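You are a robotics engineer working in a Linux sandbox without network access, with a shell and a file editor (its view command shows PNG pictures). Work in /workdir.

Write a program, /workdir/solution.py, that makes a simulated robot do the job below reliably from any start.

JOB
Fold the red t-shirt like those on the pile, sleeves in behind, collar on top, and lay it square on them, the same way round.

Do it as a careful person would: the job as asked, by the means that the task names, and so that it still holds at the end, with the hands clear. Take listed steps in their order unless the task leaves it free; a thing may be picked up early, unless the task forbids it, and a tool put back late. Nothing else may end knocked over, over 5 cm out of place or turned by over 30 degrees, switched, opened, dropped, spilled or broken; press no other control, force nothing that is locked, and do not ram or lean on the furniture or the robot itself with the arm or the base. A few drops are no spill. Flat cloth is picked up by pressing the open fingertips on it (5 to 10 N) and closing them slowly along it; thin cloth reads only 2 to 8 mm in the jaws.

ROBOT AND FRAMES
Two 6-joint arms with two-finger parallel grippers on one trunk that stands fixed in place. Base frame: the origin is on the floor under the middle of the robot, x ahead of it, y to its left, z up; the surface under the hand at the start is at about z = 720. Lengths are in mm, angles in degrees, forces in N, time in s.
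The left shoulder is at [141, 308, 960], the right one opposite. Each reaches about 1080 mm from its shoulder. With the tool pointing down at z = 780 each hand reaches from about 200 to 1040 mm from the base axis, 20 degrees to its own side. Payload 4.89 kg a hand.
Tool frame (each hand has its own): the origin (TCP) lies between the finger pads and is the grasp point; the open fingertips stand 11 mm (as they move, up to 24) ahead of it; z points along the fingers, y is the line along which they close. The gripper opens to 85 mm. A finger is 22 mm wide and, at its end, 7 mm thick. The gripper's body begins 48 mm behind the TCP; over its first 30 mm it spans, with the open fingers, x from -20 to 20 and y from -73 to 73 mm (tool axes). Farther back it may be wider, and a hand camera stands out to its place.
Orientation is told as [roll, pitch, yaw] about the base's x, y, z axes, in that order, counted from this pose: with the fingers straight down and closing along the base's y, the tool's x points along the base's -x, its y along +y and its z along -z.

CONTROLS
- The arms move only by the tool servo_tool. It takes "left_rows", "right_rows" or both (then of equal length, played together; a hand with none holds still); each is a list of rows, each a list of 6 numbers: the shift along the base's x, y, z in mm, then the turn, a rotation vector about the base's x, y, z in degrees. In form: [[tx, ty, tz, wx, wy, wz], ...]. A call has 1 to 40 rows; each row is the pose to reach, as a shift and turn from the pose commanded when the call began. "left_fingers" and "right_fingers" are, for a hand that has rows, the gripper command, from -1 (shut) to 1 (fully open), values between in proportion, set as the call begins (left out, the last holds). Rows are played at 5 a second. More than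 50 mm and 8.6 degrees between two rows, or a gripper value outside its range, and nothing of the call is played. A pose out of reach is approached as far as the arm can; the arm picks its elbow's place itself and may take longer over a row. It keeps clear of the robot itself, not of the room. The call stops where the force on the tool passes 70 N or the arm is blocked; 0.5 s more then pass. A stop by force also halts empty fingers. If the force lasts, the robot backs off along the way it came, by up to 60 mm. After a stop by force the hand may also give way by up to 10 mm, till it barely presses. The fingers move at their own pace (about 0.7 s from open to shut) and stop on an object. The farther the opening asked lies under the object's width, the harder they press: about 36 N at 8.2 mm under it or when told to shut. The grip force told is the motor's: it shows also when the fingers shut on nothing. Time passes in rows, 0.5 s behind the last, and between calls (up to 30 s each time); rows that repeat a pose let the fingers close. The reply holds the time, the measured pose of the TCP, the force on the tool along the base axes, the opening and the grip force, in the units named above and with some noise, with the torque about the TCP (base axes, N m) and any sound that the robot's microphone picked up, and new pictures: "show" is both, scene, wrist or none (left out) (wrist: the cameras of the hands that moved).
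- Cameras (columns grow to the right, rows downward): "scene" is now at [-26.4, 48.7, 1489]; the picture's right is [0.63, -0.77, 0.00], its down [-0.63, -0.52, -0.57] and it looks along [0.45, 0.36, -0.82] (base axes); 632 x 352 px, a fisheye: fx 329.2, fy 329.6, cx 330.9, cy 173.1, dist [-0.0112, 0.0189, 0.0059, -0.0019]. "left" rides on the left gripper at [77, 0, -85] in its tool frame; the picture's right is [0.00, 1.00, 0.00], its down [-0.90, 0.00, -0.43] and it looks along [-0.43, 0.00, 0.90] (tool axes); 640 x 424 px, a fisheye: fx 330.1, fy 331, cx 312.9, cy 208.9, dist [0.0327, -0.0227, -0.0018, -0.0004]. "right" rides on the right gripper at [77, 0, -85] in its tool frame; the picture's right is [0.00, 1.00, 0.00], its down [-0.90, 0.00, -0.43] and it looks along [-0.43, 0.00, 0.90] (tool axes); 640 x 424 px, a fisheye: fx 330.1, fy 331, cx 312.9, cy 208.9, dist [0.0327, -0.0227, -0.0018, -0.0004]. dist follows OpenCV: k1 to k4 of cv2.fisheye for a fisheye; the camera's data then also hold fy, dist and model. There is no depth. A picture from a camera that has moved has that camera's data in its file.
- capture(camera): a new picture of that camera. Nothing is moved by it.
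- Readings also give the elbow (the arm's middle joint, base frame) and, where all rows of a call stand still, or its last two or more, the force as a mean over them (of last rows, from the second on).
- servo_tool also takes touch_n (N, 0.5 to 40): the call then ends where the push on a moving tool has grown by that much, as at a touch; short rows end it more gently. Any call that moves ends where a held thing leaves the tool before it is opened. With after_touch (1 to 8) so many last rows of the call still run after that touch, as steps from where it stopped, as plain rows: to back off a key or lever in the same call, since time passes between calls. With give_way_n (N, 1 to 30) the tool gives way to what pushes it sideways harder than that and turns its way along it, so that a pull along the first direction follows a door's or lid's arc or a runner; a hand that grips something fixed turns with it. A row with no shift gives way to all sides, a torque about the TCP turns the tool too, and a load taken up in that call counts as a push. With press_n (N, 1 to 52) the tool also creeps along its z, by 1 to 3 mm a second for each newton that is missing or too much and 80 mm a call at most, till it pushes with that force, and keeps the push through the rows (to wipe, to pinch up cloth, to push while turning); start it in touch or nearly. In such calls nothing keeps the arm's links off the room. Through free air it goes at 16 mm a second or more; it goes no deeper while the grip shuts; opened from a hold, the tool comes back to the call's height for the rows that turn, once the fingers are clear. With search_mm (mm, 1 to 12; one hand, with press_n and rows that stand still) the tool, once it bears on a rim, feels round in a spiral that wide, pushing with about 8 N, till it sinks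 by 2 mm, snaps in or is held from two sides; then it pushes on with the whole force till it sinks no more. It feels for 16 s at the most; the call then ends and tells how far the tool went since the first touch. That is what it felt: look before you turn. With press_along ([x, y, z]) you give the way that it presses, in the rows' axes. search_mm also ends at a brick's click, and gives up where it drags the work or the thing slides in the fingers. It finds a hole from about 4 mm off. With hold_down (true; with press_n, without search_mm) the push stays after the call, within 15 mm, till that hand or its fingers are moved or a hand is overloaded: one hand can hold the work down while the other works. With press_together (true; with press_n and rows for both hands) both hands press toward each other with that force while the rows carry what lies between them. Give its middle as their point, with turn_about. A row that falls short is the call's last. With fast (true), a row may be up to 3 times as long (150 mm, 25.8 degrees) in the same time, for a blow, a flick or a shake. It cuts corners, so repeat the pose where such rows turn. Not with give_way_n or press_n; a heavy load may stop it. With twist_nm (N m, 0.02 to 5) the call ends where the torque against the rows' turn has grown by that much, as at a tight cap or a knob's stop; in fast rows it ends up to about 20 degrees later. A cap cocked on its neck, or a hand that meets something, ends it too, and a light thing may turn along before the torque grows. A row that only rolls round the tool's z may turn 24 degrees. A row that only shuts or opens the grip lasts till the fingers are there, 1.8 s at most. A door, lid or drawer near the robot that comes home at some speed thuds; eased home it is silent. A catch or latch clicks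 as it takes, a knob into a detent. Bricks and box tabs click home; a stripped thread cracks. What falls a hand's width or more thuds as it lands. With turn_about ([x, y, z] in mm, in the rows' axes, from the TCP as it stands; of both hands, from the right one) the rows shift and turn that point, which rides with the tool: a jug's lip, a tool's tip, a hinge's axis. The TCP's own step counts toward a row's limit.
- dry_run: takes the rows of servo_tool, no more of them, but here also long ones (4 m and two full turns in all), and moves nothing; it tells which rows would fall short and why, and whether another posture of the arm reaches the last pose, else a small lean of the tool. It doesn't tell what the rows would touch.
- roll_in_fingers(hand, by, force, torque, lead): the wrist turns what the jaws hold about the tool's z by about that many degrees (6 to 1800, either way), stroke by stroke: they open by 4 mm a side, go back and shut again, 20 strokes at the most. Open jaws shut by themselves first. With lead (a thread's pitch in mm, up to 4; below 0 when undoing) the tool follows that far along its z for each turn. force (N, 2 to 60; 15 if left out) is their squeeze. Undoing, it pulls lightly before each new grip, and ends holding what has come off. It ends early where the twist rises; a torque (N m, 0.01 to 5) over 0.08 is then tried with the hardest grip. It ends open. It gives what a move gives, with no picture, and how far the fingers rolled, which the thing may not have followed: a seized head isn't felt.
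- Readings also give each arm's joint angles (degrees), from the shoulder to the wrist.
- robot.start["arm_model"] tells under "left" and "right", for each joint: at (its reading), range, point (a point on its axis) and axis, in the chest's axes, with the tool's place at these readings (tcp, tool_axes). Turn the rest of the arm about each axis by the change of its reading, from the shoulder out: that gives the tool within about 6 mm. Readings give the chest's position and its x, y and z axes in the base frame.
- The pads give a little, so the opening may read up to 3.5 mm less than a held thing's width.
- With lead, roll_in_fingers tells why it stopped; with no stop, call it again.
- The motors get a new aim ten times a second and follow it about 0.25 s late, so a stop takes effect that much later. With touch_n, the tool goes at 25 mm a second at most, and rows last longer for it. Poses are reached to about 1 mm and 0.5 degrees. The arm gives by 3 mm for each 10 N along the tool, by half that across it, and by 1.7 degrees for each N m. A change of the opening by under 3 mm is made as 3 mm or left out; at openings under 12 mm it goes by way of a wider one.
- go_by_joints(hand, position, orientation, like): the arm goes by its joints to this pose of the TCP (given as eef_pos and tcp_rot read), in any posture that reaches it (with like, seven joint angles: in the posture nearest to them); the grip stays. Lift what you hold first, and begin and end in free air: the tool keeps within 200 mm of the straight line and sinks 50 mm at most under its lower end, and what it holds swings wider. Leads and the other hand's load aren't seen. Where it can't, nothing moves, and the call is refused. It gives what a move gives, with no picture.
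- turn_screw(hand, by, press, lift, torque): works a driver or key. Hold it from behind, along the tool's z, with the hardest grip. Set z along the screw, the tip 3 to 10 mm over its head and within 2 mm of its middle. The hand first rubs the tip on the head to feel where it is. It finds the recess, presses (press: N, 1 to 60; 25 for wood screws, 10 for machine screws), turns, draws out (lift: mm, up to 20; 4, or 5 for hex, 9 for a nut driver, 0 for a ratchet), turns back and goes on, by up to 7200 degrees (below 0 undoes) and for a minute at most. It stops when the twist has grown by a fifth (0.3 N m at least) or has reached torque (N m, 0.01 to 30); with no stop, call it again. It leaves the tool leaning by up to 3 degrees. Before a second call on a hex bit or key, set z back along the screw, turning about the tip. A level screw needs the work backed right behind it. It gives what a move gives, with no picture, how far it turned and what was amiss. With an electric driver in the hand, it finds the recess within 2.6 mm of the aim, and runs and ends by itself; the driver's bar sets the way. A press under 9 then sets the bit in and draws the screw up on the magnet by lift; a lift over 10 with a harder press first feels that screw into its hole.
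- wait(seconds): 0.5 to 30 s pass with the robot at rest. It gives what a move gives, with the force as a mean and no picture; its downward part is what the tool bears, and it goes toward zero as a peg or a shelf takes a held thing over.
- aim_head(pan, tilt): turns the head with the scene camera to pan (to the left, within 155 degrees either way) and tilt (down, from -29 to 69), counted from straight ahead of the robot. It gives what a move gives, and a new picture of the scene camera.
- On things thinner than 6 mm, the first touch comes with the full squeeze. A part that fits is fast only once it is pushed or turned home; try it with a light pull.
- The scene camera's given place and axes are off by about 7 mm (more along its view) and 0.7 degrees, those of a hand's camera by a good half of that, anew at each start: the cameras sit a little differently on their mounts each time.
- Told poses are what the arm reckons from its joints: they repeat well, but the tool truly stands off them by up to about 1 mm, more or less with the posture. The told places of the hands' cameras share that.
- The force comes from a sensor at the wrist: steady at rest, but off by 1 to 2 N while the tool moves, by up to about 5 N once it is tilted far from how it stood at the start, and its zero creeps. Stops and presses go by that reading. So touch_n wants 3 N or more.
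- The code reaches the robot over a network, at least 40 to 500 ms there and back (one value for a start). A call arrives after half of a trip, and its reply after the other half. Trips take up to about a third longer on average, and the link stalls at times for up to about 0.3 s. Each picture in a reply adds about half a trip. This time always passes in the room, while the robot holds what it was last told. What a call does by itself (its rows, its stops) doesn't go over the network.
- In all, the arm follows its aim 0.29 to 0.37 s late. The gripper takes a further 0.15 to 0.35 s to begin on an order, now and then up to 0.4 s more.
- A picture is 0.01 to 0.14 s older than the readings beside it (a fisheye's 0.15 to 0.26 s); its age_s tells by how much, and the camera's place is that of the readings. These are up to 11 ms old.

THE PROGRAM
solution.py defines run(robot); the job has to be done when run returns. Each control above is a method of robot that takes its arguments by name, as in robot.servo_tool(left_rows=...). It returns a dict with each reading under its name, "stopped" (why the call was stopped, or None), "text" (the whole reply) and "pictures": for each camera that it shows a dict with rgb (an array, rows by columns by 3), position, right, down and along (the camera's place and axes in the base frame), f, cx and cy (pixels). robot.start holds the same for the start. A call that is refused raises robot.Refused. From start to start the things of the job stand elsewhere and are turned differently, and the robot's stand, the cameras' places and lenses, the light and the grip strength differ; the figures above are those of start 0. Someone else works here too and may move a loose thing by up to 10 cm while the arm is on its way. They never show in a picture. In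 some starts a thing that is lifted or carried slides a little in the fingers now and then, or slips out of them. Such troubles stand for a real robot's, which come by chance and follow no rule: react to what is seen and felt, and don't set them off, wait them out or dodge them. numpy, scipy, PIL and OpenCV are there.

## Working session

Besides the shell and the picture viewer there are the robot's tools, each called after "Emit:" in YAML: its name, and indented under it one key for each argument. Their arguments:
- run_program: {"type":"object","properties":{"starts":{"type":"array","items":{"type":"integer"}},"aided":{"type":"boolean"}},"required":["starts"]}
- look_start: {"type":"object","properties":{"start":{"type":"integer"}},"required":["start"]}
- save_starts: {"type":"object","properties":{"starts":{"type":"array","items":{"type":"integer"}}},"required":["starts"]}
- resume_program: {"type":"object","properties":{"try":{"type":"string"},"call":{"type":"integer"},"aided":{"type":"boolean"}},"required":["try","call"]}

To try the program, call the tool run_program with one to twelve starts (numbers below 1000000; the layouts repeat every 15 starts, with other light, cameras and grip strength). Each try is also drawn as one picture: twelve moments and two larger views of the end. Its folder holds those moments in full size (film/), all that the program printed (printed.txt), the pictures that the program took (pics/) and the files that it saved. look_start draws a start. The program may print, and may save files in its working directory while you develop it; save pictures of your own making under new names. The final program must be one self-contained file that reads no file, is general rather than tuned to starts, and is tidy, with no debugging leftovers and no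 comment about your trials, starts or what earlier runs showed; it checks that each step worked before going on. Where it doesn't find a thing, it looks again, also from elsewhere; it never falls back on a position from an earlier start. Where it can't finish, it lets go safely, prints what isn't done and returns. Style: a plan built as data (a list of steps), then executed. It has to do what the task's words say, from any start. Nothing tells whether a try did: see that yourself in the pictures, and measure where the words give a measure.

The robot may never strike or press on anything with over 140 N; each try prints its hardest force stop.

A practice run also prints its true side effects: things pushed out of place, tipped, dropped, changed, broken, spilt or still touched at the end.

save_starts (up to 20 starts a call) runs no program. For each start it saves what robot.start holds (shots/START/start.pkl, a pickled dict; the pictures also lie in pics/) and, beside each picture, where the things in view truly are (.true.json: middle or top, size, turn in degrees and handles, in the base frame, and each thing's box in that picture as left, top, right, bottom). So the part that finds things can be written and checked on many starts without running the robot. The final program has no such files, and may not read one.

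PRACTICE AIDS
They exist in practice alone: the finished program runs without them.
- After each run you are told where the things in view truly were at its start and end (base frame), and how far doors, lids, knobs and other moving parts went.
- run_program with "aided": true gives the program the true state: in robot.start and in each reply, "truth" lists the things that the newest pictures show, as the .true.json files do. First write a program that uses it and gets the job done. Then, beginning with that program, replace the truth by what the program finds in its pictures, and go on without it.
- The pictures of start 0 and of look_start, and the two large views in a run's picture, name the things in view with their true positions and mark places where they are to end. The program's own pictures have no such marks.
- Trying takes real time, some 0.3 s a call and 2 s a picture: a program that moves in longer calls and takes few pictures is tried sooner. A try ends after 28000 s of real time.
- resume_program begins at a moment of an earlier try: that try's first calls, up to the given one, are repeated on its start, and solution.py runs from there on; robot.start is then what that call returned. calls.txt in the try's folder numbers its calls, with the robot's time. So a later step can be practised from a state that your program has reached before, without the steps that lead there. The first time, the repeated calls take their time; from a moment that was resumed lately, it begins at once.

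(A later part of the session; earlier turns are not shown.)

```bash
cd /workdir && cat src/70_job.py
```

```text
# ---------------------------------------------------------------- the job

class Job:
    """The steps of the job. Each ends with a look at the shirt, and raises Trouble if it didn't work."""

    MOVES = 40           # at most this many moves go into spreading the shirt out
    SIZE_SLACK = 25.0    # how far a neat shirt's size and edges may be off the pile's
    STICKING_OUT = 15.0

    def __init__(self, robot):
        self.hands = Hands(robot)
        self.room, self.eyes = self.hands.room, Eyes(self.hands)
        self.handling, self.pattern = Handling(self.hands, self.eyes), Pattern()
        self.shirt = None    # as last seen
        self.frame = None    # from the middle of its hem to its collar, once it lies flat
        self.laid = None     # on the part that was last held, facing the rest
        self.moves = []
        self.trail = []      # where the pile stood before each push that is not yet undone
        self.chance = np.random.default_rng(0)

    def look(self, near=None, z=TABLE + 5):
        self.shirt = self.eyes.shirt(self.shirt.middle if near is None else near, z)

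    def look_again(self):
        """After a mishap: see where the shirt is now, and keep its frame with it."""
        before = self.shirt
        if before is not None:
            self.look(z=before.view.z)
        if self.frame is not None:
            self.frame = Frame(self.frame.origin + self.shirt.middle - before.middle, self.frame.forward)

    # Finding things

    def survey(self):
        hands, eyes, room = self.hands, self.eyes, self.room
        room.middle = eyes.spot_shirt(eyes.first_pictures)
        hands.move({hand: [hands.arms[hand].leaning_to_reach(raised(hands.at[hand], 1150))] for hand in HANDS})
        pictures = eyes.look_round()
        room.set_mat(eyes.mat(pictures))
        near, pile = eyes.spot_shirt(pictures), eyes.spot_pile(pictures)
        room.pile_top = self.handling.feel_height(pile, TABLE + 110)
        for hand in HANDS:
            eyes.calibrate(hand, near)
        room.pile = eyes.pile(pile)
        self.look(near)

    # Spreading the shirt out

    def spread_out(self):
        """Handle the shirt till it lies flat and face up, where and how it can be folded."""
        with contextlib.suppress(NoRoom):
            self.return_pile()
        self.moves.append(None)
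        while (choice := self.next_move()) is not None:
            if sum(move is not None for move in self.moves) >= self.MOVES:
                raise Trouble("the shirt does not come to lie flat")
            self.moves.append(choice[0])
            try:
                self.laid = choice[0](*choice[1:])
            except Trouble:
                self.moves.append(None)
                self.handling.put_down()
                self.look()
            else:
                self.look(self.laid.at(200))

    def next_move(self):
        """The move that gets most out of how the shirt lies, with its arguments; None if it is ready to be folded."""
        shirt, outline, moves = self.shirt, self.shirt.outline, self.moves
        if shirt.covers(self.room.pile.origin):
            return (self.take_off_pile,)
        body, hem_score = self.pattern.find_hem(outline)
        self.frame = self.flat_frame(body) if hem_score > 0.7 else None
        face_up, hem_holds = shirt.print_area > 1000, moves[-4:].count(self.hold_by_hem)
        if self.frame is not None and face_up and moves[-1] == self.hold_by_hem:
            if self.off_course(self.frame.forward) < 60 and self.fold_room(self.frame) > (-25 if hem_holds > 1 else -5):
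                return None
        if moves[-4:].count(None) < 2:
            face = 1 if face_up else -1
            if self.frame is not None and face * self.frame.forward[0] < -0.3:
                # It would end with its collar toward the robot. Two hands can't swap sides, but one can turn it round.
                return self.draw_out, outline.nearest_corner(self.frame.at(*Pattern.TIP * (1, face))), 1
            if (self.frame is not None or hem_score > 0.8) and hem_holds < 3:
                return self.hold_by_hem, body, face_up
            top, sleeve_score, side = self.pattern.find_sleeve(outline)
            sleeve, opposite = (top.at(*Pattern.TIP * (1, s)) for s in (side, -side))
            missing = norm(outline.nearest_corner(opposite) - opposite)
            shows = sleeve_score > 0.85 and missing < 130 or sleeve_score > 0.7 and missing < 60 and hem_score < 0.6
            if shows and moves[-3:].count(self.hold_by_sleeves) < 2:
                return self.hold_by_sleeves, top
            if moves[-1] == self.draw_out:
                head = outline.farthest(-self.laid.forward)
                tail = outline.ring[np.argmax(norm(outline.ring - head))]
                if norm(tail - head) > 440:
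                    return self.hold_by_ends, head, tail
                if moves[-3:].count(self.draw_out) < 3:
                    return self.draw_out, tail
            elif sleeve_score > 0.76:
                return self.draw_out, outline.nearest_corner(sleeve)
            elif moves[-1] == self.hold_by_ends and moves.count(self.hold_by_ends) % 3:
                return self.draw_out, outline.farthest(self.laid.forward)
        tips = shirt.tips()[:3 if self.draw_out in moves else 1]
        return self.draw_out, tips[self.chance.integers(len(tips))], 1

    def neck(self, frame):
        """The middle of the neck near where this frame has it, or None if the outline doesn't show it there."""
        outline, chosen = self.shirt.outline, self.pattern.chosen
        frame = self.pattern.refit(outline, frame, chosen(("neck", "shoulder")))
        return frame.at(*Pattern.NAPE) if self.pattern.agreement(outline, frame, chosen(("neck",))) > 0.7 else None

    def flat_frame(self, body):
        """The frame from hem to collar, or None if the shirt doesn't lie flat between them."""
        nape = self.neck(body)
        if nape is None or (abs(body.local(nape) - Pattern.NAPE) > (22, 25)).any() or self.shirt.area < 118000:
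            return None
        return Frame(body.origin, unit(nape - body.origin))

    def off_course(self, forward):
        """By how much the collar points away from the way that is best for the move onto the pile."""
        return abs(wrap(bearing(forward) - np.clip(bearing(self.room.pile.forward), -20, 20)))

    def fold_room(self, frame):
        """The least room that the hands have in any fold of a shirt that lies flat in this frame."""
        low, high, room = TABLE + 24, TABLE + 190, self.room
        folds = [np.minimum.reduce([room.for_two([frame.at(15, across * side), frame.at(384, across * side)], z)
                                    for across, z in ((120, low), (-60, high))]) for side in (1, -1)]
        folds.append(room.for_lift([(frame, 200, low), (frame, 390, high + 60)]))
        return np.min(np.max(folds, 1), 0)

    def handiness(self, frame):
        """Rates a flat shirt's frame, from 0 down: by the room for its folds and by its way round."""
        room = self.fold_room(frame)
        return 0.4 * np.minimum(room - 25, 0) + 2 * np.minimum(room, 0) - 0.5 * np.maximum(self.off_course(frame.forward) - 15, 0)

    def whim(self, frame):
        """A liking for some direction, which grows each time that a move is made again, so that nothing repeats for ever."""
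        return min(7 * self.moves[:-1].count(self.moves[-1]), 28) * dot(frame.forward, heading(137.5 * len(self.moves)))

    def draw_out(self, tip, side=None):
        """Draw the shirt out long by a tip: to the left (1), to the right (-1), or to the side on which the tip lies."""
        grip, out = self.shirt.inside(tip, 20)
        return self.handling.lay_out(self.shirt, grip, bearing(out), side or np.sign(tip[1] - self.shirt.middle[1]))

    def take_off_pile(self):
        pile = self.room.pile
        places = pile.at(*np.array([(60, 40), (60, -40), (0, 0)]).T)
        laid = self.handling.lay_out(self.shirt, places[np.argmax(self.shirt.depth(places) > 0)], bearing(pile.forward), 1)
        self.room.pile = self.eyes.pile(pile.origin)
        return laid

    def hold_by_ends(self, *tips):
        """The ends of a shirt drawn out long are a sleeve and the opposite corner of the hem. This bares the other sleeve."""
        grips = [(grip, bearing(out)) for grip, out in map(self.shirt.inside, tips)]
        return self.handling.spread(self.shirt, grips, 470, 350, 0, lambda laid: np.minimum(self.room.for_two(
            [laid.at(150, 220), laid.at(150, -220)], HOVER_Z).max(0) - 50, 0) + self.whim(laid))

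    def hold_by_sleeves(self, frame):
        """This lays the body flat and bares both corners of the hem."""
        tips = [self.shirt.outline.nearest_corner(frame.at(*Pattern.TIP * (1, side))) for side in (1, -1)]
        grips = [(grip, bearing(out) + 90) for grip, out in map(self.shirt.inside, tips)]

        def wanted(laid):
            at_hem = self.room.for_two([laid.at(330, side * Pattern.HEM[1]) for side in (1, -1)], TABLE + 24).max(0)
            return np.minimum(at_hem - 30, 0) - 80 * np.maximum(abs(laid.forward[:, 1]) - 0.6, 0) + self.whim(laid)

        return self.handling.spread(self.shirt, grips, 440, 350, 0, wanted)

    def hold_by_hem(self, frame, face_up):
        """This lays the shoulders and the collar flat as well, and turns the shirt over if its back shows."""
        grips = []
        for side in (1, -1):
            out = unit(frame.at(-1, side) - frame.origin)
            grips.append((self.shirt.outline.nearest(frame.at(0, side * Pattern.HEM[1]) + 25 * out) - 18 * out, bearing(out)))
        return self.handling.spread(self.shirt, grips, 290, 440, -100 if face_up else 60, lambda laid: self.handiness(laid) + self.whim(laid))

    # Folding

    def fold_side(self, side, drag, taper):
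        """Fold one side with its sleeve in behind. The fold is pulled taut, and runs a little inward at the shoulder."""
        frame, half = self.frame, self.room.pile.size[1] / 2 - 4
        length, nape = frame.local(self.shirt.outline.ring)[:, 0].max(), self.neck(frame)
        along, across = Pattern.NAPE if nape is None else frame.local(nape)
        fold = side * half + np.clip(across / 2, -6, 6)
        low, high = frame.at(15, fold + side), frame.at(length - 44, fold - side * taper)
        line = Frame((low + high) / 2, -side * left_of(unit(high - low)))
        stretch = np.clip(Pattern.NAPE[0] + 10 - along, 4, 20)
        self.handling.follow(self.shirt, 40, fold_track(line, 170, 162, drag, 12), norm(high - low), stretch)
        self.look()

        outline = self.shirt.outline
        edge, sticking_out = outline.edge(frame, -line.forward, ((25, -400), (length - 70, 400)))
        frame = Frame(edge.at(-half), -side * left_of(edge.forward))
        hem, _ = outline.edge(frame, -frame.forward, ((-300, -half), (-100, half)))
        self.frame = Frame(frame.at(frame.local(hem.origin)[0]), frame.forward)
        nape = self.neck(self.frame)
        if sticking_out > self.STICKING_OUT or nape is None or abs(self.frame.local(nape)[1]) > 22:
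            raise Trouble("the side is not folded straight")

    def folded(self, forward):
        """The rectangle round the folded shirt, with this way to the front."""
        ring = self.shirt.outline.ring
        shape = Rectangle.fitted(ring).facing(forward).reaching(ring)
        if shape.distance(ring).max() > self.STICKING_OUT:
            raise Trouble("something sticks out of the folded shirt")
        return shape

    def stack(self):
        """Fold the lower half in behind and lay the shirt on the pile, which is slid nearer if both hands don't get there."""
        room = self.room
        room.pile = self.eyes.pile(room.pile.origin)
        for _ in range(5):
            shape = self.folded(self.frame.forward)
            if abs(shape.size[1] - room.pile.size[1]) > self.SIZE_SLACK:
                raise Trouble("the shirt is not as wide as the pile")
            if self.lift(shape, room.pile, room.pile_top):
                return self.look(room.pile.origin, room.pile_top + 14)
            route = self.route_to_berth(shape)
            if not len(route):
                self.stop_over(shape)
            for place in route:
                self.trail.append(room.pile)
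                self.shove_pile(place)
        raise NoRoom("the hands don't get the shirt onto the pile")

    def cross_fold(self, shape):
        """The line on which to take up a shirt that is, or is to be, folded in half."""
        return Frame(shape.at(max(shape.size[0] / 2 - self.room.pile.size[0], 22 - shape.size[0] / 2)), shape.forward)

    def lift_plan(self, shape, goal, floor):
        """The track for lifting the shirt onto a rectangle, and how far apart the hands hold its cross fold."""
        return lift_track(self.cross_fold(shape), goal, floor), max(shape.size[1] - 48, 128)

    def lift(self, shape, goal, floor):
        """Lift the shirt by its cross fold with both hands and drape it over a rectangle. Tells whether there was room."""
        try:
            self.handling.follow(self.shirt, 56, *self.lift_plan(shape, goal, floor))
        except NoRoom:
            return False
        return True

    def lift_room(self, line, goal, floor):
        """Roughly the room that the hands have for such a lift."""
        rim, high = goal.size[0] / 2, floor + goal.size[0] + 20
        room = self.room.for_lift([(line, 0, TABLE + 24), (line, 190, high), (goal, rim + 40, high), (goal, -rim - 10, floor + 46)])
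        return np.where(dot(line.forward, goal.forward) > -0.2, room.max(0), -100)

    def stop_over(self, shape):
        """Lay the shirt, folded in half, where on the mat it is out of the pile's way and is easily taken up again."""
        room, pile = self.room, self.room.pile
        xy, angle = room.places()
        places = Rectangle(xy, heading(angle), *pile.size)
        free = np.min([room.for_cloth(places.at(*corner)) for corner in places.local_corners()], 0) > 25
        places = places[free & (self.off_course(places.forward) < 35) & (norm(xy - shape.origin) > 60)]
        rooms = np.minimum(self.lift_room(self.cross_fold(shape)[None], places, TABLE), self.lift_room(self.cross_fold(places), places, TABLE))
        score = np.minimum(rooms, 20) + 0.15 * norm(places.origin - pile.origin) + 2 * np.minimum(rooms - 8, 0) - 0.2 * self.off_course(places.forward)
        for i in np.argsort(-score)[:31:5]:
            if self.lift(shape, places[i], TABLE):
                self.frame = places[i]
                return self.look(self.frame.origin, TABLE + 14)
        raise NoRoom("the hands have no room to fold the shirt in half")

    # Sliding the pile

    def free_of_shirt(self, xy):
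        return np.minimum(self.room.on_mat(xy) - 10, -self.shirt.depth(xy) - 30)

    def route_to_berth(self, shape):
        """The places through which to push the pile so that both hands get the shirt onto it; none if there is no way."""
        room, choices = self.room, Shove.choices()
        piles, routes, merits = room.pile[None], np.zeros((1, 0, 2)), np.zeros(1)
        for _ in range(2):
            start, choice = np.indices((len(routes), len(choices))).reshape(2, -1)
            places = piles[start].at(*choices[choice].T)
            free = Shove(piles[start], places).clearance(self.free_of_shirt) > 0
            if not free.any():
                break
            start, places = start[free], places[free]
            shoves = Shove(piles[start], places)
            rooms = shoves.room_both_ways(room)
            start, piles = start[rooms > 0], shoves.piles[-1][rooms > 0]
            routes = np.concatenate([routes[start], piles.origin[:, None]], 1)
            merits = merits[start] + (np.minimum(rooms, 20) / 2 - 0.04 * shoves.length)[rooms > 0]
            rooms = self.lift_room(self.cross_fold(shape)[None], piles, room.pile_top)
            for i in np.argsort(-merits - np.minimum(rooms, 30) - 1e3 * (rooms > 5))[:6]:
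                if rooms[i] > 5 and self.handling.ways_along(*self.lift_plan(shape, piles[i], room.pile_top))[0][0] > 5:
                    return routes[i]
        return []

    def shove_pile(self, place):
        """Push the pile toward a place and see where it has gone. With the red shirt on it, that shows where."""
        room, pile = self.room, self.room.pile
        shove, before = Shove(pile, place), Rectangle.fitted(self.shirt.outline.ring).facing(pile.forward)
        loaded = self.shirt.covers(pile.origin)
        if not loaded and shove.clearance(self.free_of_shirt) < -25:
            raise NoRoom("the shirt lies in the pile's way")
        self.handling.push(shove, loaded)
        room.pile = shove.piles[-1]
        if loaded:
            self.look(room.pile.origin, room.pile_top + 14)
            after = Rectangle.fitted(self.shirt.outline.ring).facing(room.pile.forward)
            middle, front = after.at(*before.local(pile.at([0, 1])).T)
            room.pile = Rectangle(middle, front - middle, *pile.size)
        else:
            room.pile = self.eyes.pile(room.pile.origin)

    def return_pile(self):
        """Push the pile back the way that it came."""
        while self.trail:
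            goal = self.trail[-1]
            for _ in range(4):
                if norm(self.room.pile.origin - goal.origin) > 18:
                    self.shove_pile(goal.origin)
            if norm(self.room.pile.origin - goal.origin) > 35 or self.room.pile.forward @ goal.forward < 0.9:
                raise NoRoom("the pile is not back in its place")
            self.trail.pop()

    # The last look

    def inspect(self):
        pile, shirt = self.room.pile, self.shirt
        packet = self.folded(pile.forward)
        edges = abs(pile.local(packet.corners()) - pile.local(pile.corners()))
        if max(abs(packet.size - pile.size).max(), edges.max()) > self.SIZE_SLACK:
            raise Trouble("the shirt does not lie square on the pile")
        if shirt.print_area < 1000:
            raise Trouble("the front of the shirt is not on top")


# ---------------------------------------------------------------- the plan

Step = collections.namedtuple("Step", "name action arguments again_from")
ATTEMPTS = 5


def plan(job):
    """The steps in their order. A step that fails names the one from which the work is taken up again."""
    return [
        Step("find the mat, the pile and the shirt", job.survey, (), 0),
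        Step("spread the shirt out, face up", job.spread_out, (), 1),
        Step("fold its left side in behind", job.fold_side, (1, 25, 3), 1),
        Step("fold its right side in behind", job.fold_side, (-1, 0, 9), 1),
        Step("fold it in half and lay it on the pile", job.stack, (), 1),
        Step("push the pile back to its place, if it was moved", job.return_pile, (), 5),
        Step("see that the shirt lies neatly", job.inspect, (), 1),
    ]


def carry_out(job, steps, index=0):
    """Do the steps. Gives those that are not done."""
    failures, upset = 0, False
    while index < len(steps) and failures < ATTEMPTS:
        step = steps[index]
        try:
            if upset:
                job.look_again()
            step.action(*step.arguments)
            index, upset = index + 1, False
        except (Trouble, job.hands.robot.Refused) as trouble:
            print(f"Could not {step.name}: {trouble}.")
            job.handling.put_down()
            index = index if isinstance(trouble, Missed) else step.again_from
            failures, upset = failures + 1, True
    return steps[index:]


def run(robot):
    job = Job(robot)
    left = carry_out(job, plan(job))
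    with contextlib.suppress(Trouble, robot.Refused):
        job.return_pile()
    print("Not done: " + "; ".join(step.name for step in left) + "." if left else "The folded shirt lies on the pile.")
```

```bash
cd /workdir && cat dev/ed.py dev/build.py dev/full.py dev/mockall.sh; echo ------; cat dev/k14.py; echo -----; cat dev/k15.py; echo -----; cat dev/k6.py; echo ----; cat dev/off.py; echo ----; cat dev/y4.py; echo; cat dev/h3.py
```

```text
def sub(f,a,b):
    f='/workdir/src/'+[n for n in __import__('os').listdir('/workdir/src') if n.startswith(str(f))][0] if isinstance(f,int) else f
    s=open(f).read(); assert s.count(a)==1,(f,a,s.count(a)); open(f,'w').write(s.replace(a,b))
def between(f,a,b,new):
    f='/workdir/src/'+[n for n in __import__('os').listdir('/workdir/src') if n.startswith(str(f))][0] if isinstance(f,int) else f
    s=open(f).read(); assert s.count(a)==1,(f,a,s.count(a)); i=s.index(a); j=len(s) if b is None else s.index(b,i+1); open(f,'w').write(s[:i]+new+s[j:])
"""build.py [dev file] [run:call[:var]]... : solution.py = src (+ recorder + dev file + resume contexts)"""
import sys,glob,re,pickle,ast,numpy as np
src=''.join(open(f).read() for f in sorted(glob.glob('/workdir/src/*.py')))
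if len(sys.argv)>1:
    src+=open('/workdir/dev/rec.py').read(); ctx=[]
    for a in sys.argv[2:]:
        run,call,*var=a.split(':'); L=open(f'/workdir/runs/{run}/log.txt').read(); call=int(call)
        m=re.search(rf'^CTX {call} (.*)',L,re.M)
        if m: c=ast.literal_eval(m.group(1))
        else:
            sys.path.insert(0,'/workdir/dev'); from sv import *
            allp=[q for q in pictures('/workdir/runs/'+run) if q[0]<30]; E=Eyes.__new__(Eyes); E.room=Room({}); M=E.mat([q[3] for q in allp if q[1]=='start' and q[0]>0][:6])
            t=[t for q in allp for t in q[4].get('truth',[]) if 'teal' in t['name']][0]
            err=eval(re.search(r'^cal (.*)',L,re.M).group(1),{'array':list}); T=[o[3] for o in observations('/workdir/runs/'+run) if o[1]==call][0]
            at=[float(x) for x in re.search(rf'^#{call-2} .*\|l (\S+) (\S+) (\S+)',L,re.M).groups()]
            c=dict(at=at,error=err,mat=[*M.origin.round().tolist(),float(bearing(M.forward)),*M.size.round().tolist()],pile=[*t['centre'][:2],t['yaw']+90,216,175],near=T['centre'][:2])
        c['var']=eval(f'dict({":".join(var)})'); ctx.append(c)
    S=pickle.load(open('/workdir/shots/0/start.pkl','rb'))
    src+=f"\nCTX={ctx!r}\nARM_MODEL={S['arm_model']!r}\n"+open(sys.argv[1]).read()
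open('/workdir/solution.py','w').write(src)

CAP=520
_run=run
def run(robot):
    robot=Rec(robot); guarded(lambda:_run(robot))
#!/bin/bash
# mockall.sh starts... : two at a time
export OMP_NUM_THREADS=1 OPENBLAS_NUM_THREADS=1
printf '%s\n' "$@" | xargs -P2 -I{} sh -c 'python3 /workdir/dev/mock.py {} > /tmp/mock/out{}.txt 2>&1'
for s in "$@"; do cat /tmp/mock/out$s.txt | sed 's/   spread//g' | tr '\n' ' ' | sed 's/   tight/\n   tight/g; s/The folded shirt lies on the pile./OK/' | cut -c1-${W:-230}; echo; done
------
import sys,time; sys.path.insert(0,'/workdir/dev'); from off import *
np.set_printoptions(precision=0,suppress=True,linewidth=200)
J=job(11); R=J.room; P=R.pile; J.free_of_shirt=lambda xy:np.minimum(R.on_mat(xy)-10,sh.distance(xy)-30)
sh=Rectangle(Frame((345,-158),heading(-23)).at(200,-25),heading(-23),430,187.)
def level(P):
    pl=P.at(*Shove.choices().T); S=Shove(P[None][np.zeros(len(pl),int)],pl); c=S.clearance(J.free_of_shirt); b=S.room_both_ways(R); L=J.lift_room(J.cross_fold(sh)[None],S.piles[-1],762); return pl,S,c,b,L
pl,S,c,b,L=level(P)
for i in np.argsort(-c)[:40]:
    s=Shove(P,pl[i]); bk=Shove(s.piles[-1],P.origin)
    print('  ',pl[i],round(bearing(S.piles[-1][i].forward)),'clear',round(c[i]),'hands',round(b[i]),'lift',round(L[i]),[round(o[0]) for o in s.paths(R,False)][4:],[round(o[0]) for o in bk.paths(R,True)][2:])
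print('level 2')
for i in np.flatnonzero((c>0)&(b>-10)):
    p2,S2,c2,b2,L2=level(S.piles[-1][i]); j=np.argmax(np.min([c2,b2,L2-5],0)); print(pl[i],round(b[i]),'->',p2[j],round(bearing(S2.piles[-1][j].forward)),'clear',round(c2[j]),'hands',round(b2[j]),'lift',round(L2[j]),round(J.handling.ways_along(*J.lift_plan(sh,S2.piles[-1][j],762))[0][0]))
print(J.route_to_berth(sh))
-----
import sys; sys.path.insert(0,"/workdir/dev"); from h3 import *
np.set_printoptions(precision=0,suppress=True,linewidth=200)
J=job(11); R=J.room; P=R.pile
sh=Rectangle(Frame((345,-158),heading(-23)).at(200,-25),heading(-23),430,187.); line=J.cross_fold(sh)
for ang in (-45,-30,-15,0):
    print('heading',ang,' x:',list(range(380,621,40)))
    for y in range(-420,-601,-40):
        row=[]
        for x in range(380,621,40):
            G=Rectangle((x,y),heading(ang),229.,189.); o=J.handling.ways_along(*J.lift_plan(sh,G,762)); r,g=o[0]
            clear=min(sh.distance(resampled(np.vstack([G.corners(),G.corners()[:1]]),10)))
            row.append(f"{r:4.0f}/{J.lift_room(line,G,762):4.0f} {g['right'][-1,4:]@G.forward:2.0f},{g['right'][-1,4:]@left_of(G.forward):3.0f}{'*' if clear<25 else ' '}")
        print(y,' | '.join(row))
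G=Rectangle((440,-520),heading(-30),229.,189.); o=J.handling.ways_along(*J.lift_plan(sh,G,762)); why(J,o[0][1])
-----
import sys,time; sys.path.insert(0,'/workdir/dev'); from off import *
np.set_printoptions(precision=0,suppress=True,linewidth=200)
for a in sys.argv[1:]:
    run,n=a.split(':'); J=at('022_start'+run,int(n)); P=J.room.pile
    sh=Rectangle.fitted(J.shirt.outline.ring).facing(J.frame.forward).reaching(J.shirt.outline.ring); t=time.process_time()
    print(a,'layout',int(run)%15,'strip',sh.origin,round(bearing(sh.forward)),sh.size,'pile',P.origin,round(bearing(P.forward)),'direct',round(J.handling.ways_along(*J.lift_plan(sh,P,762))[0][0]))
    r=J.route_to_berth(sh); print('   route',np.array(r).tolist() and np.array(r).round().tolist(),'cpu',round(time.process_time()-t,1))
    for q in r:
        s=Shove(P,q); P=s.piles[-1]; b=Shove(P,s.piles[0].origin)
        print('    ',P.origin,round(bearing(P.forward)),'len',round(s.length),'clear',round(s.clearance(J.free_of_shirt)),'forth',[round(o[0]) for o in s.paths(J.room,False)],'back',[round(o[0]) for o in b.paths(J.room,True)])
    if len(r): print('     lift',[(round(x),g['left'][-1,4:]) for x,g in J.handling.ways_along(*J.lift_plan(sh,P,762))[:3]])
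----
"""a Job at a logged moment, without a robot"""
import sys,re,ast; sys.path.insert(0,'/workdir/dev')
from h3 import *
import obs
class Done(BaseException): pass
def at(run,n):
    L=open(f'/workdir/runs/{run}/log.txt').read(); c=ast.literal_eval(re.search(rf'^CTX {n} (.*)',L,re.M).group(1))
    R=lambda q:q and (Rectangle(q[:2],heading(q[2]),*q[3:]) if q[3:] else Frame(q[:2],heading(q[2])))
    J=job(0); J.room.set_mat(R(c['mat'])); J.room.pile=R(c['pile']); J.room.pile_top=c['top']; J.pattern=Pattern(); J.chance=np.random.default_rng(0)
    J.frame,J.laid=R(c['frame']),R(c['laid']); J.moves=[m and getattr(J,m,None) for m in c['moves']]; J.trail=[]
    for tag,k,ps,T in obs.observations('/workdir/runs/'+run):
        if k==n: J.shirt=Shirt(TopView(ps,np.array(c['near']),480,c['z'],2.)); J.T=T
    def hover(poses,o): print('   hover',{h:p.round().tolist() for h,p in poses.items()}); raise Done
    J.handling.hover=hover
    return J
----
VAR={}
def run(robot):
    robot=Rec(robot); J,c=resumed(robot); VAR.update(c['var']); guarded(lambda:trial(robot,J,c))
def trial(robot,J,c):
    J.look(np.array(c['near']),z=c['z']); steps=plan(J); left=carry_out(J,steps[:VAR.get('until',9)],VAR.get('step',4)); print([s.name for s in left])
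    log('FINAL',_fmt(J.room.pile))
CAP=VAR.get('cap',1e9)
_put=Handling.put_down
def _stop(s): _put(s); raise Late()
Handling.put_down=_stop

exec(open('/workdir/dev/h1.py').read().split("if __name__")[0])
MAT={0:(637,245),1:(588,-4),2:(482,-350),3:(592,-8),4:(592,-10),5:(682,194),6:(594,90),7:(641,41),8:(380,-393),9:(645,-9),10:(632,42),11:(406,-496),12:(685,94),13:(588,41),14:(570,-20)}
PILE={0:(822,-91,5),1:(580,-341,-6),2:(384,-684,-55),3:(609,-300,-2),4:(598,-295,12),5:(826,-187,13),6:(719,-170,-15),7:(587,-323,-25),8:(218,-753,-55),9:(692,-231,10),10:(767,-275,21),11:(173,-756,-21),12:(799,-127,35),13:(605,-297,24),14:(718,-277,33)}
def job(i): return setup((*MAT[i],45.5 if i in(2,8,11) else 90),PILE[i])
def rooms(J,track,offsets):
    return J.handling.ways_along(np.vstack([track,track[-1]+np.r_[-40*unit(track[-1,4:]),0,0,0,0]]),offsets)
def why(J,g):
    R=J.room; B={h:arms[h].balls(g[h]) for h in g}; np.set_printoptions(linewidth=220,suppress=True,precision=0)
    for h in g: print('   ',h,'reach',B[h][1].round().astype(int),'\n      wall',R._round_arm(B[h][0]).round().astype(int),'\n      lean',norm(g[h][:,4:]).round().astype(int))
    if len(g)==2:
        gaps=norm(B['left'][0][:,:,None]-B['right'][0][:,None])-Arm.RADII[:,None]-Arm.RADII-10; print('      gaps',gaps.min((1,2)).round().astype(int),np.unravel_index(gaps.argmin(),gaps.shape))
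if __name__=='__main__':
    for i in map(int,sys.argv[1:]):
        J=job(i); P=J.room.pile; o=rooms(J,lift_track(Frame(np.array(MAT[i])+(0,40),(1,0)),P,762),(70,-70))
        print(i,len(o),[(round(r),g['right'][-1,4:].round().tolist()) for r,g in o[:4]])
        if o[0][0]<3: why(J,o[0][1])
```

```bash
cd /workdir && export OMP_NUM_THREADS=1 && python3 dev/k14.py 2>&1 | cut -c1-200; python3 dev/k15.py 2>&1 | cut -c1-200; cat dev/h1.py | head -40
```

```text
   [ 245. -791.] -31 clear 37 hands -1 lift -190 [-239, -239, -63, -63, -38, -38, -1, -1] [-482, -482, -39, -39, 31, 19]
   [ 246. -788.] -26 clear 37 hands -1 lift -191 [-245, -245, -34, -34, -19, -19, -1, -1] [-464, -464, -30, -30, 38, 27]
   [ 248. -785.] -21 clear 37 hands -1 lift -195 [-252, -252, -7, -7, -8, -8, -1, -1] [-445, -445, -19, -19, 47, 36]
   [ 249. -781.] -16 clear 37 hands 2 lift -199 [-259, -259, 2, 2, -8, -8, -1, -1] [-424, -424, -5, -5, 58, 48]
   [ 250. -778.] -11 clear 37 hands 2 lift -205 [-267, -267, 2, 2, -8, -8, -1, -1] [-403, -403, 11, 11, 70, 62]
   [ 317. -827.] -31 clear 37 hands -45 lift -246 [-281, -281, -37, -37, -12, -12, -1, -1] [-537, -537, -115, -115, -45, -57]
   [ 322. -813.] -21 clear 37 hands -26 lift -232 [-288, -288, -6, -6, -8, -8, -1, -1] [-496, -496, -92, -92, -26, -37]
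   [ 327. -800.] -11 clear 37 hands 0 lift -235 [-296, -296, 2, 2, -8, -8, -1, -1] [-450, -450, -59, -59, 0, -8]
   [ 310. -839.] -42 clear 37 hands -55 lift -282 [-277, -277, -66, -66, -22, -22, -1, -1] [-573, -573, -126, -126, -55, -67]
   [ 330. -786.] 0 clear 37 hands 2 lift -240 [-304, -304, 2, 2, -8, -8, -1, -1] [-401, -401, -17, -17, 34, 29]
   [ 412. -779.] 10 clear 37 hands 2 lift -268 [-333, -333, 2, 2, -8, -8, -1, -1] [-396, -396, -29, -29, 13, 11]
   [  96. -734.] -11 clear 30 hands 2 lift -161 [-349, -349, 55, 55, 108, 96, 99, 99] [-219, -219, 2, 2, -8, -8]
   [ 407. -811.] -6 clear 20 hands -52 lift -268 [-330, -330, 2, 2, -8, -8, -1, -1] [-474, -474, -108, -108, -52, -59]
   [  97. -731.] -16 clear 19 hands 2 lift -147 [-349, -349, 55, 55, 110, 96, 103, 103] [-197, -197, 2, 2, -8, -8]
   [ 383. -871.] -36 clear 16 hands -128 lift -324 [-328, -328, -31, -31, -12, -12, -1, -1] [-615, -615, -164, -164, -128, -140]
   [ 397. -842.] -21 clear 11 hands -100 lift -274 [-328, -328, -6, -6, -8, -8, -1, -1] [-551, -551, -164, -164, -100, -110]
   [ 366. -899.] -52 clear 11 hands -129 lift -379 [-332, -332, -56, -56, -21, -21, -1, -1] [-665, -665, -164, -164, -129, -147]
   [ 493. -758.] 20 clear 10 hands 2 lift -288 [-356, -356, 2, 2, -8, -8, -1, -1] [-396, -396, -24, -24, 6, 6]
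   [  19. -712.] -11 clear 8 hands 2 lift -147 [-349, -349, 55, 55, 90, 90, 48, 48] [-212, -212, 2, -15, -8, -8]
   [  98. -727.] -21 clear 8 hands 2 lift -134 [-349, -349, 55, 55, 112, 96, 103, 103] [-197, -197, 2, 2, -9, -9]
   [  16. -726.] 0 clear 5 hands -19 lift -184 [-349, -349, 55, 55, 70, 70, 39, 39] [-268, -268, -39, -66, -19, -54]
   [ 100. -724.] -26 clear -1 hands -7 lift -123 [-349, -349, 55, 55, 114, 96, 103, 103] [-197, -197, -7, -14, -25, -25]
   [ 151. -833.] -11 clear -7 hands -46 lift -257 [-245, -245, -46, -46, -54, -54, -21, -21] [-560, -560, -105, -105, -46, -54]
   [ 141. -829.] -26 clear -7 hands -35 lift -227 [-252, -252, -41, -41, -54, -54, -21, -21] [-537, -537, -63, -103, -35, -86]
   [ 144. -831.] -21 clear -7 hands -41 lift -237 [-249, -249, -41, -41, -54, -54, -21, -21] [-546, -546, -81, -94, -41, -78]
   [ 148. -832.] -16 clear -7 hands -51 lift -247 [-247, -247, -41, -41, -54, -54, -21, -21] [-554, -554, -97, -97, -51, -67]
   [ 138. -828.] -31 clear -7 hands -37 lift -219 [-256, -256, -41, -41, -54, -54, -21, -21] [-526, -526, -57, -94, -37, -65]
   [ 572. -723.] 31 clear -8 hands 2 lift -300 [-370, -370, 2, 2, -8, -8, -1, -1] [-396, -396, -17, -17, 9, 9]
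   [ 101. -721.] -31 clear -10 hands -25 lift -112 [-349, -349, 55, 55, 115, 95, 103, 103] [-197, -197, -25, -39, -50, -50]
   [ 646. -673.] 41 clear -12 hands 2 lift -303 [-375, -375, 2, 2, -8, -8, -1, -1] [-396, -396, -18, -18, 13, 13]
   [  90. -893.] -42 clear -15 hands -72 lift -286 [-329, -329, -41, -41, -54, -54, -21, -21] [-571, -571, -78, -94, -72, -72]
   [ 316. -563.] -52 clear -20 hands -41 lift -91 [-395, -395, -45, -45, -2, -6, -14, -14] [-113, -113, -41, -41, -54, -54]
   [  24. -699.] -21 clear -21 hands -12 lift -112 [-349, -349, 55, 55, 103, 96, 56, 56] [-197, -197, -18, -18, -12, -12]
   [ 256. -619.] -42 clear -21 hands -41 lift -105 [-395, -395, -45, -45, 6, -6, 25, 1] [-113, -113, -41, -41, -54, -54]
   [ 195. -679.] -11 clear -25 hands -81 lift -105 [-395, -395, -45, -45, 6, -19, 73, -15] [-129, -129, -81, -81, -327, -327]
   [ -61. -701.] -6 clear -29 hands -45 lift -162 [-349, -349, 55, 55, 31, 31, 12, 12] [-244, -244, -56, -83, -45, -61]
   [ 102. -900.] -31 clear -29 hands -75 lift -291 [-324, -324, -41, -41, -54, -54, -21, -21] [-599, -599, -92, -106, -75, -87]
   [ 386. -517.] -62 clear -31 hands -41 lift -44 [-395, -395, -45, -45, -48, -48, -25, -25] [-113, -113, -41, -41, -54, -54]
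   [ 208. -684.] -31 clear -31 hands -41 lift -83 [-395, -395, -45, -45, 6, -6, 73, 1] [-113, -113, -41, -41, -54, -54]
   [ 198. -680.] -16 clear -32 hands -63 lift -101 [-395, -395, -45, -45, 6, -10, 73, -3] [-116, -116, -63, -63, -92, -92]
level 2
[ 245. -791.] -1 -> [ 411. -518.] -31 clear 40 hands 67 lift -26 0
[ 246. -788.] -1 -> [ 423. -429.] -26 clear -30 hands 52 lift -32 9
[ 248. -785.] -1 -> [ 414. -511.] -42 clear 20 hands 34 lift -30 -15
[ 249. -781.] 2 -> [ 390. -494.] -36 clear 13 hands 15 lift -49 13
[ 250. -778.] 2 -> [ 416. -504.] -52 clear 4 hands -7 lift -30 -30
[  98. -727.] 2 -> [ -45. -657.] -31 clear -73 hands -42 lift -69 -81
[  97. -731.] 2 -> [ -47. -660.] -36 clear -74 hands -42 lift -63 -78
[  96. -734.] 2 -> [ -53. -677.] -31 clear -53 hands -42 lift -85 -78
[ 327. -800.] 0 -> [ 442. -501.] -31 clear 19 hands 72 lift -6 4
[ 330. -786.] 2 -> [ 445. -487.] -42 clear -11 hands 35 lift -9 -8
[  19. -712.] 2 -> [-130. -655.] -31 clear -75 hands -42 lift -81 -57
[ 412. -779.] 2 -> [ 435. -540.] -21 clear 24 hands 33 lift -2 -6
[ 493. -758.] 2 -> [ 473. -519.] -11 clear -32 hands -17 lift -5 13
[]
heading -45  x: [380, 420, 460, 500, 540, 580, 620]
-420    6/ -58 -4,-19* |   13/ -27 -9, -5* |   12/   9 -2, -3* |   13/  13 12, -3* |   -9/ -10 26, -3* |  -33/ -34 28, -0* |  -58/ -58 28, -0*
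-460    9/ -64 -11,-15* |   14/ -30 -11, -3* |    1/   0  6, -9* |  -20/ -21 17,-12* |  -43/ -43 22, -6* |  -66/ -66 28, -0* |  -90/ -90 28, -0*
-500    1/ -58 -13, -9  |  -15/ -27  1, -9  |  -34/ -35 15,-10* |  -55/ -55 16,-10* |  -76/ -77 22, -5* |  -99/ -99 28, -0* | -122/-122 28, -0*
-540  -33/ -47 -15, -6  |  -51/ -51 -0, -7  |  -69/ -70 14, -8  |  -89/ -90 14, -8  | -110/-111 21, -4  | -132/-132 28, -0* | -155/-155 28, -0*
-580  -70/ -70 -2, -3  |  -87/ -87 13, -5  | -105/-105 13, -6  | -124/-125 13, -7  | -145/-145 21, -4  | -166/-166 28, -0  | -188/-188 28, -0 
heading -30  x: [380, 420, 460, 500, 540, 580, 620]
-420   14/ -72 -13,-21* |   14/ -35 -10, -6* |   13/   1  0, -8* |   13/  15  7, -4* |   14/  15 18, -6* |   -5/  -6 25, -2* |  -31/ -32 28,  0*
-460   12/ -67 -15,-17  |   13/ -32 -11,  4* |   14/   3 -4, -1* |   10/  10  3, -5* |  -13/ -14 13, -7* |  -37/ -38 21, -3* |  -62/ -63 28,  0*
-500    9/ -51 -16,-14  |   13/ -24 -8,  7  |   -2/  -3 -4, -1  |  -23/ -24 13, -4  |  -46/ -47 13, -5* |  -69/ -70 20, -3* |  -94/ -94 28,  0*
-540   -2/ -42 -16,-11  |  -17/ -18 -8, -0  |  -37/ -37 -2, -2  |  -57/ -58 12, -2  |  -79/ -80 16, -2  | -102/-103 24, -1  | -126/-126 28,  0*
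-580  -38/ -45 -12,-10  |  -53/ -53 -4,  0  |  -72/ -73 12,  0  |  -92/ -93 12, -1  | -113/-114 16, -1  | -135/-136 24, -1  | -158/-159 28,  0 
heading -15  x: [380, 420, 460, 500, 540, 580, 620]
-420    6/ -62 -16,-14* |   13/ -29 -12,  7* |   16/   6 -4, -1* |   12/  13  0,  0* |   14/  15 10, -1* |   12/  16 20, -1* |    4/   3 28, -0*
-460   -5/ -52 -16,-10  |    7/ -21 -8,  9* |   13/  14 -0,  8* |   13/  16  0,  0* |   13/  13 14, -0* |   -1/  -2 20, -1* |  -27/ -28 28, -0*
-500  -21/ -65 -15, -8  |    9/ -19 -8, -2  |   12/   5 -0,  8  |   13/  14  0,  0  |   -9/ -10 14, -0* |  -33/ -34 24,  0* |  -58/ -59 28, -0*
-540  -30/ -69 -7,  8  |   -2/ -28 -4, -3  |    2/  -5  0,  0  |  -19/ -20 10,  1  |  -42/ -43 14, -0  |  -65/ -66 24,  1  |  -90/ -90 28, -0 
-580  -38/ -67  0,  4  |  -20/ -31  0, -4  |  -32/ -43  0,  0  |  -53/ -57 14, -0  |  -75/ -76 24,  1  |  -98/ -99 28, -0  | -122/-123 28, -0 
heading 0  x: [380, 420, 460, 500, 540, 580, 620]
-420  -34/ -62 -15, -7* |    3/ -18 -8, -2* |   17/  -5  0,  8* |   16/   4  0,  8* |   17/  11 14,  8* |   10/  16 14,  0* |   10/  15 28,  0*
-460  -50/ -75 -14, -4* |  -15/ -33 -7, -9* |    9/ -16 -0, -4* |   12/  -6  0,  8* |   17/   2  0,  8* |   12/   4  0,  0* |   12/ -15 28,  8*
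-500  -54/ -81 -13, -2  |  -25/ -44 -3, -2  |   -1/ -25 -0, -4* |   12/ -15  0,  8* |   12/ -16  0,  0* |    9/ -33  0,  0* |  -17/ -50 28,  0*
-540  -66/ -80 -6, 14  |  -36/ -47  0,  4  |  -16/ -33 -0,-12  |    9/ -39  0,  8  |    1/ -54  0,  0  |  -23/ -69 14,  0* |  -48/ -86 28,  0*
-580  -71/ -71 -8, 13  |  -54/ -55  0,  4  |  -30/ -65 -0, -4  |  -11/ -77  0,  8  |  -32/ -91  0,  0  |  -58/-106 28,  0  |  -80/-122 28,  0 
    left reach [141  78  26  27  26  13  24  18  -9  -9  -9  -8  12  17  21  20  15  23  13  19  24  36] 
      wall [ 88  68  46  34  63 100 125 147 153 153 153 148 175 181 187 195 203 202 202 183 162 129] 
      lean [ 0  0  4 20 28 32 44 56 64 64 64 64 60 48 40 32 24 20 12  8  4  0]
    right reach [161 204 204 204 204 204 204 204 201 201 201 201 200 198 195 193 178 143 107  71  35  17] 
      wall [125 189 267 229 207 186 165 144 123 123 123 123 149 175 201 202 179 156 133 109  86  65] 
      lean [0 0 0 0 0 0 0 0 0 0 0 0 0 0 0 0 0 0 0 0 0 4]
      gaps [35 35 43 63 76 81 92 96 98 98 98 98 97 95 92 85 70 60 44 38 33 17] (np.int64(21), np.int64(6), np.int64(7))
import sys,pickle,glob,numpy as np
exec(''.join(open(f).read() for f in sorted(glob.glob('/workdir/src/*.py'))))
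S=pickle.load(open('/workdir/shots/0/start.pkl','rb')); arms={h:Arm(S['arm_model'][h],np.array([0,0,960.])) for h in HANDS}
def setup(mat,pile):
    R=Room(arms); R.set_mat(Rectangle(mat[:2],heading(mat[2]),1200,800)); R.pile=Rectangle(pile[:2],heading(pile[2]),229,189); R.pile_top=762
    J=Job.__new__(Job); J.room=R; H=Hands.__new__(Hands); H.room=R; H.arms=arms; J.hands=H; J.handling=Handling(H,None); return J
def true_room(J,frame):
    out=[]
    for side,drag in ((1,25),(-1,0)):
        low,high=frame.at(15,side*97),frame.at(384,side*100); line=Frame((low+high)/2,-side*left_of(unit(high-low))); track=fold_track(line,160,152,drag,12)
        track=np.vstack([track,track[-1]+np.r_[-40*unit(track[-1,4:]),0,0,0,0]]); along=heading(track[:,3]); lifted=np.arange(len(track))[:,None]>0; rs=[]
        for share,parted in itertools.product((1,.5,0),(0,8,16)):
            paths=[with_tips_at(track[:,:2]+o*along,track[:,2],track[:,3],share*28*track[:,4:]-parted*np.sign(o)*along*lifted) for o in (184,-184)]
            rs.append(max(o[1] for o in J.handling.shares(*paths)))
        out.append(round(max(rs)))
    return out
if __name__=='__main__':
    J=setup((407,-496,45.5),(173,-756,-21)); R=J.room
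    xy,a=R.places(); fr=Frame(xy,heading(a))
    cloth=np.min([R.for_cloth(fr.at(b,w*s)) for s in (-1,0,1) for b,w in ((-35,145),(147,200),(308,250),(440,200),(510,130))],0); k=cloth>-10
    fr=Frame(xy[k],heading(a[k])); h=J.handiness(fr); print(k.sum())
    for i in np.argsort(-h)[:25]:
        f=Frame(fr.origin[i],fr.forward[i]); print(f.origin,a[k][i],round(h[i]),round(cloth[k][i]),true_room(J,f))
    f=Frame((407,-298),heading(0)); print(J.handiness(f),true_room(J,f))
```

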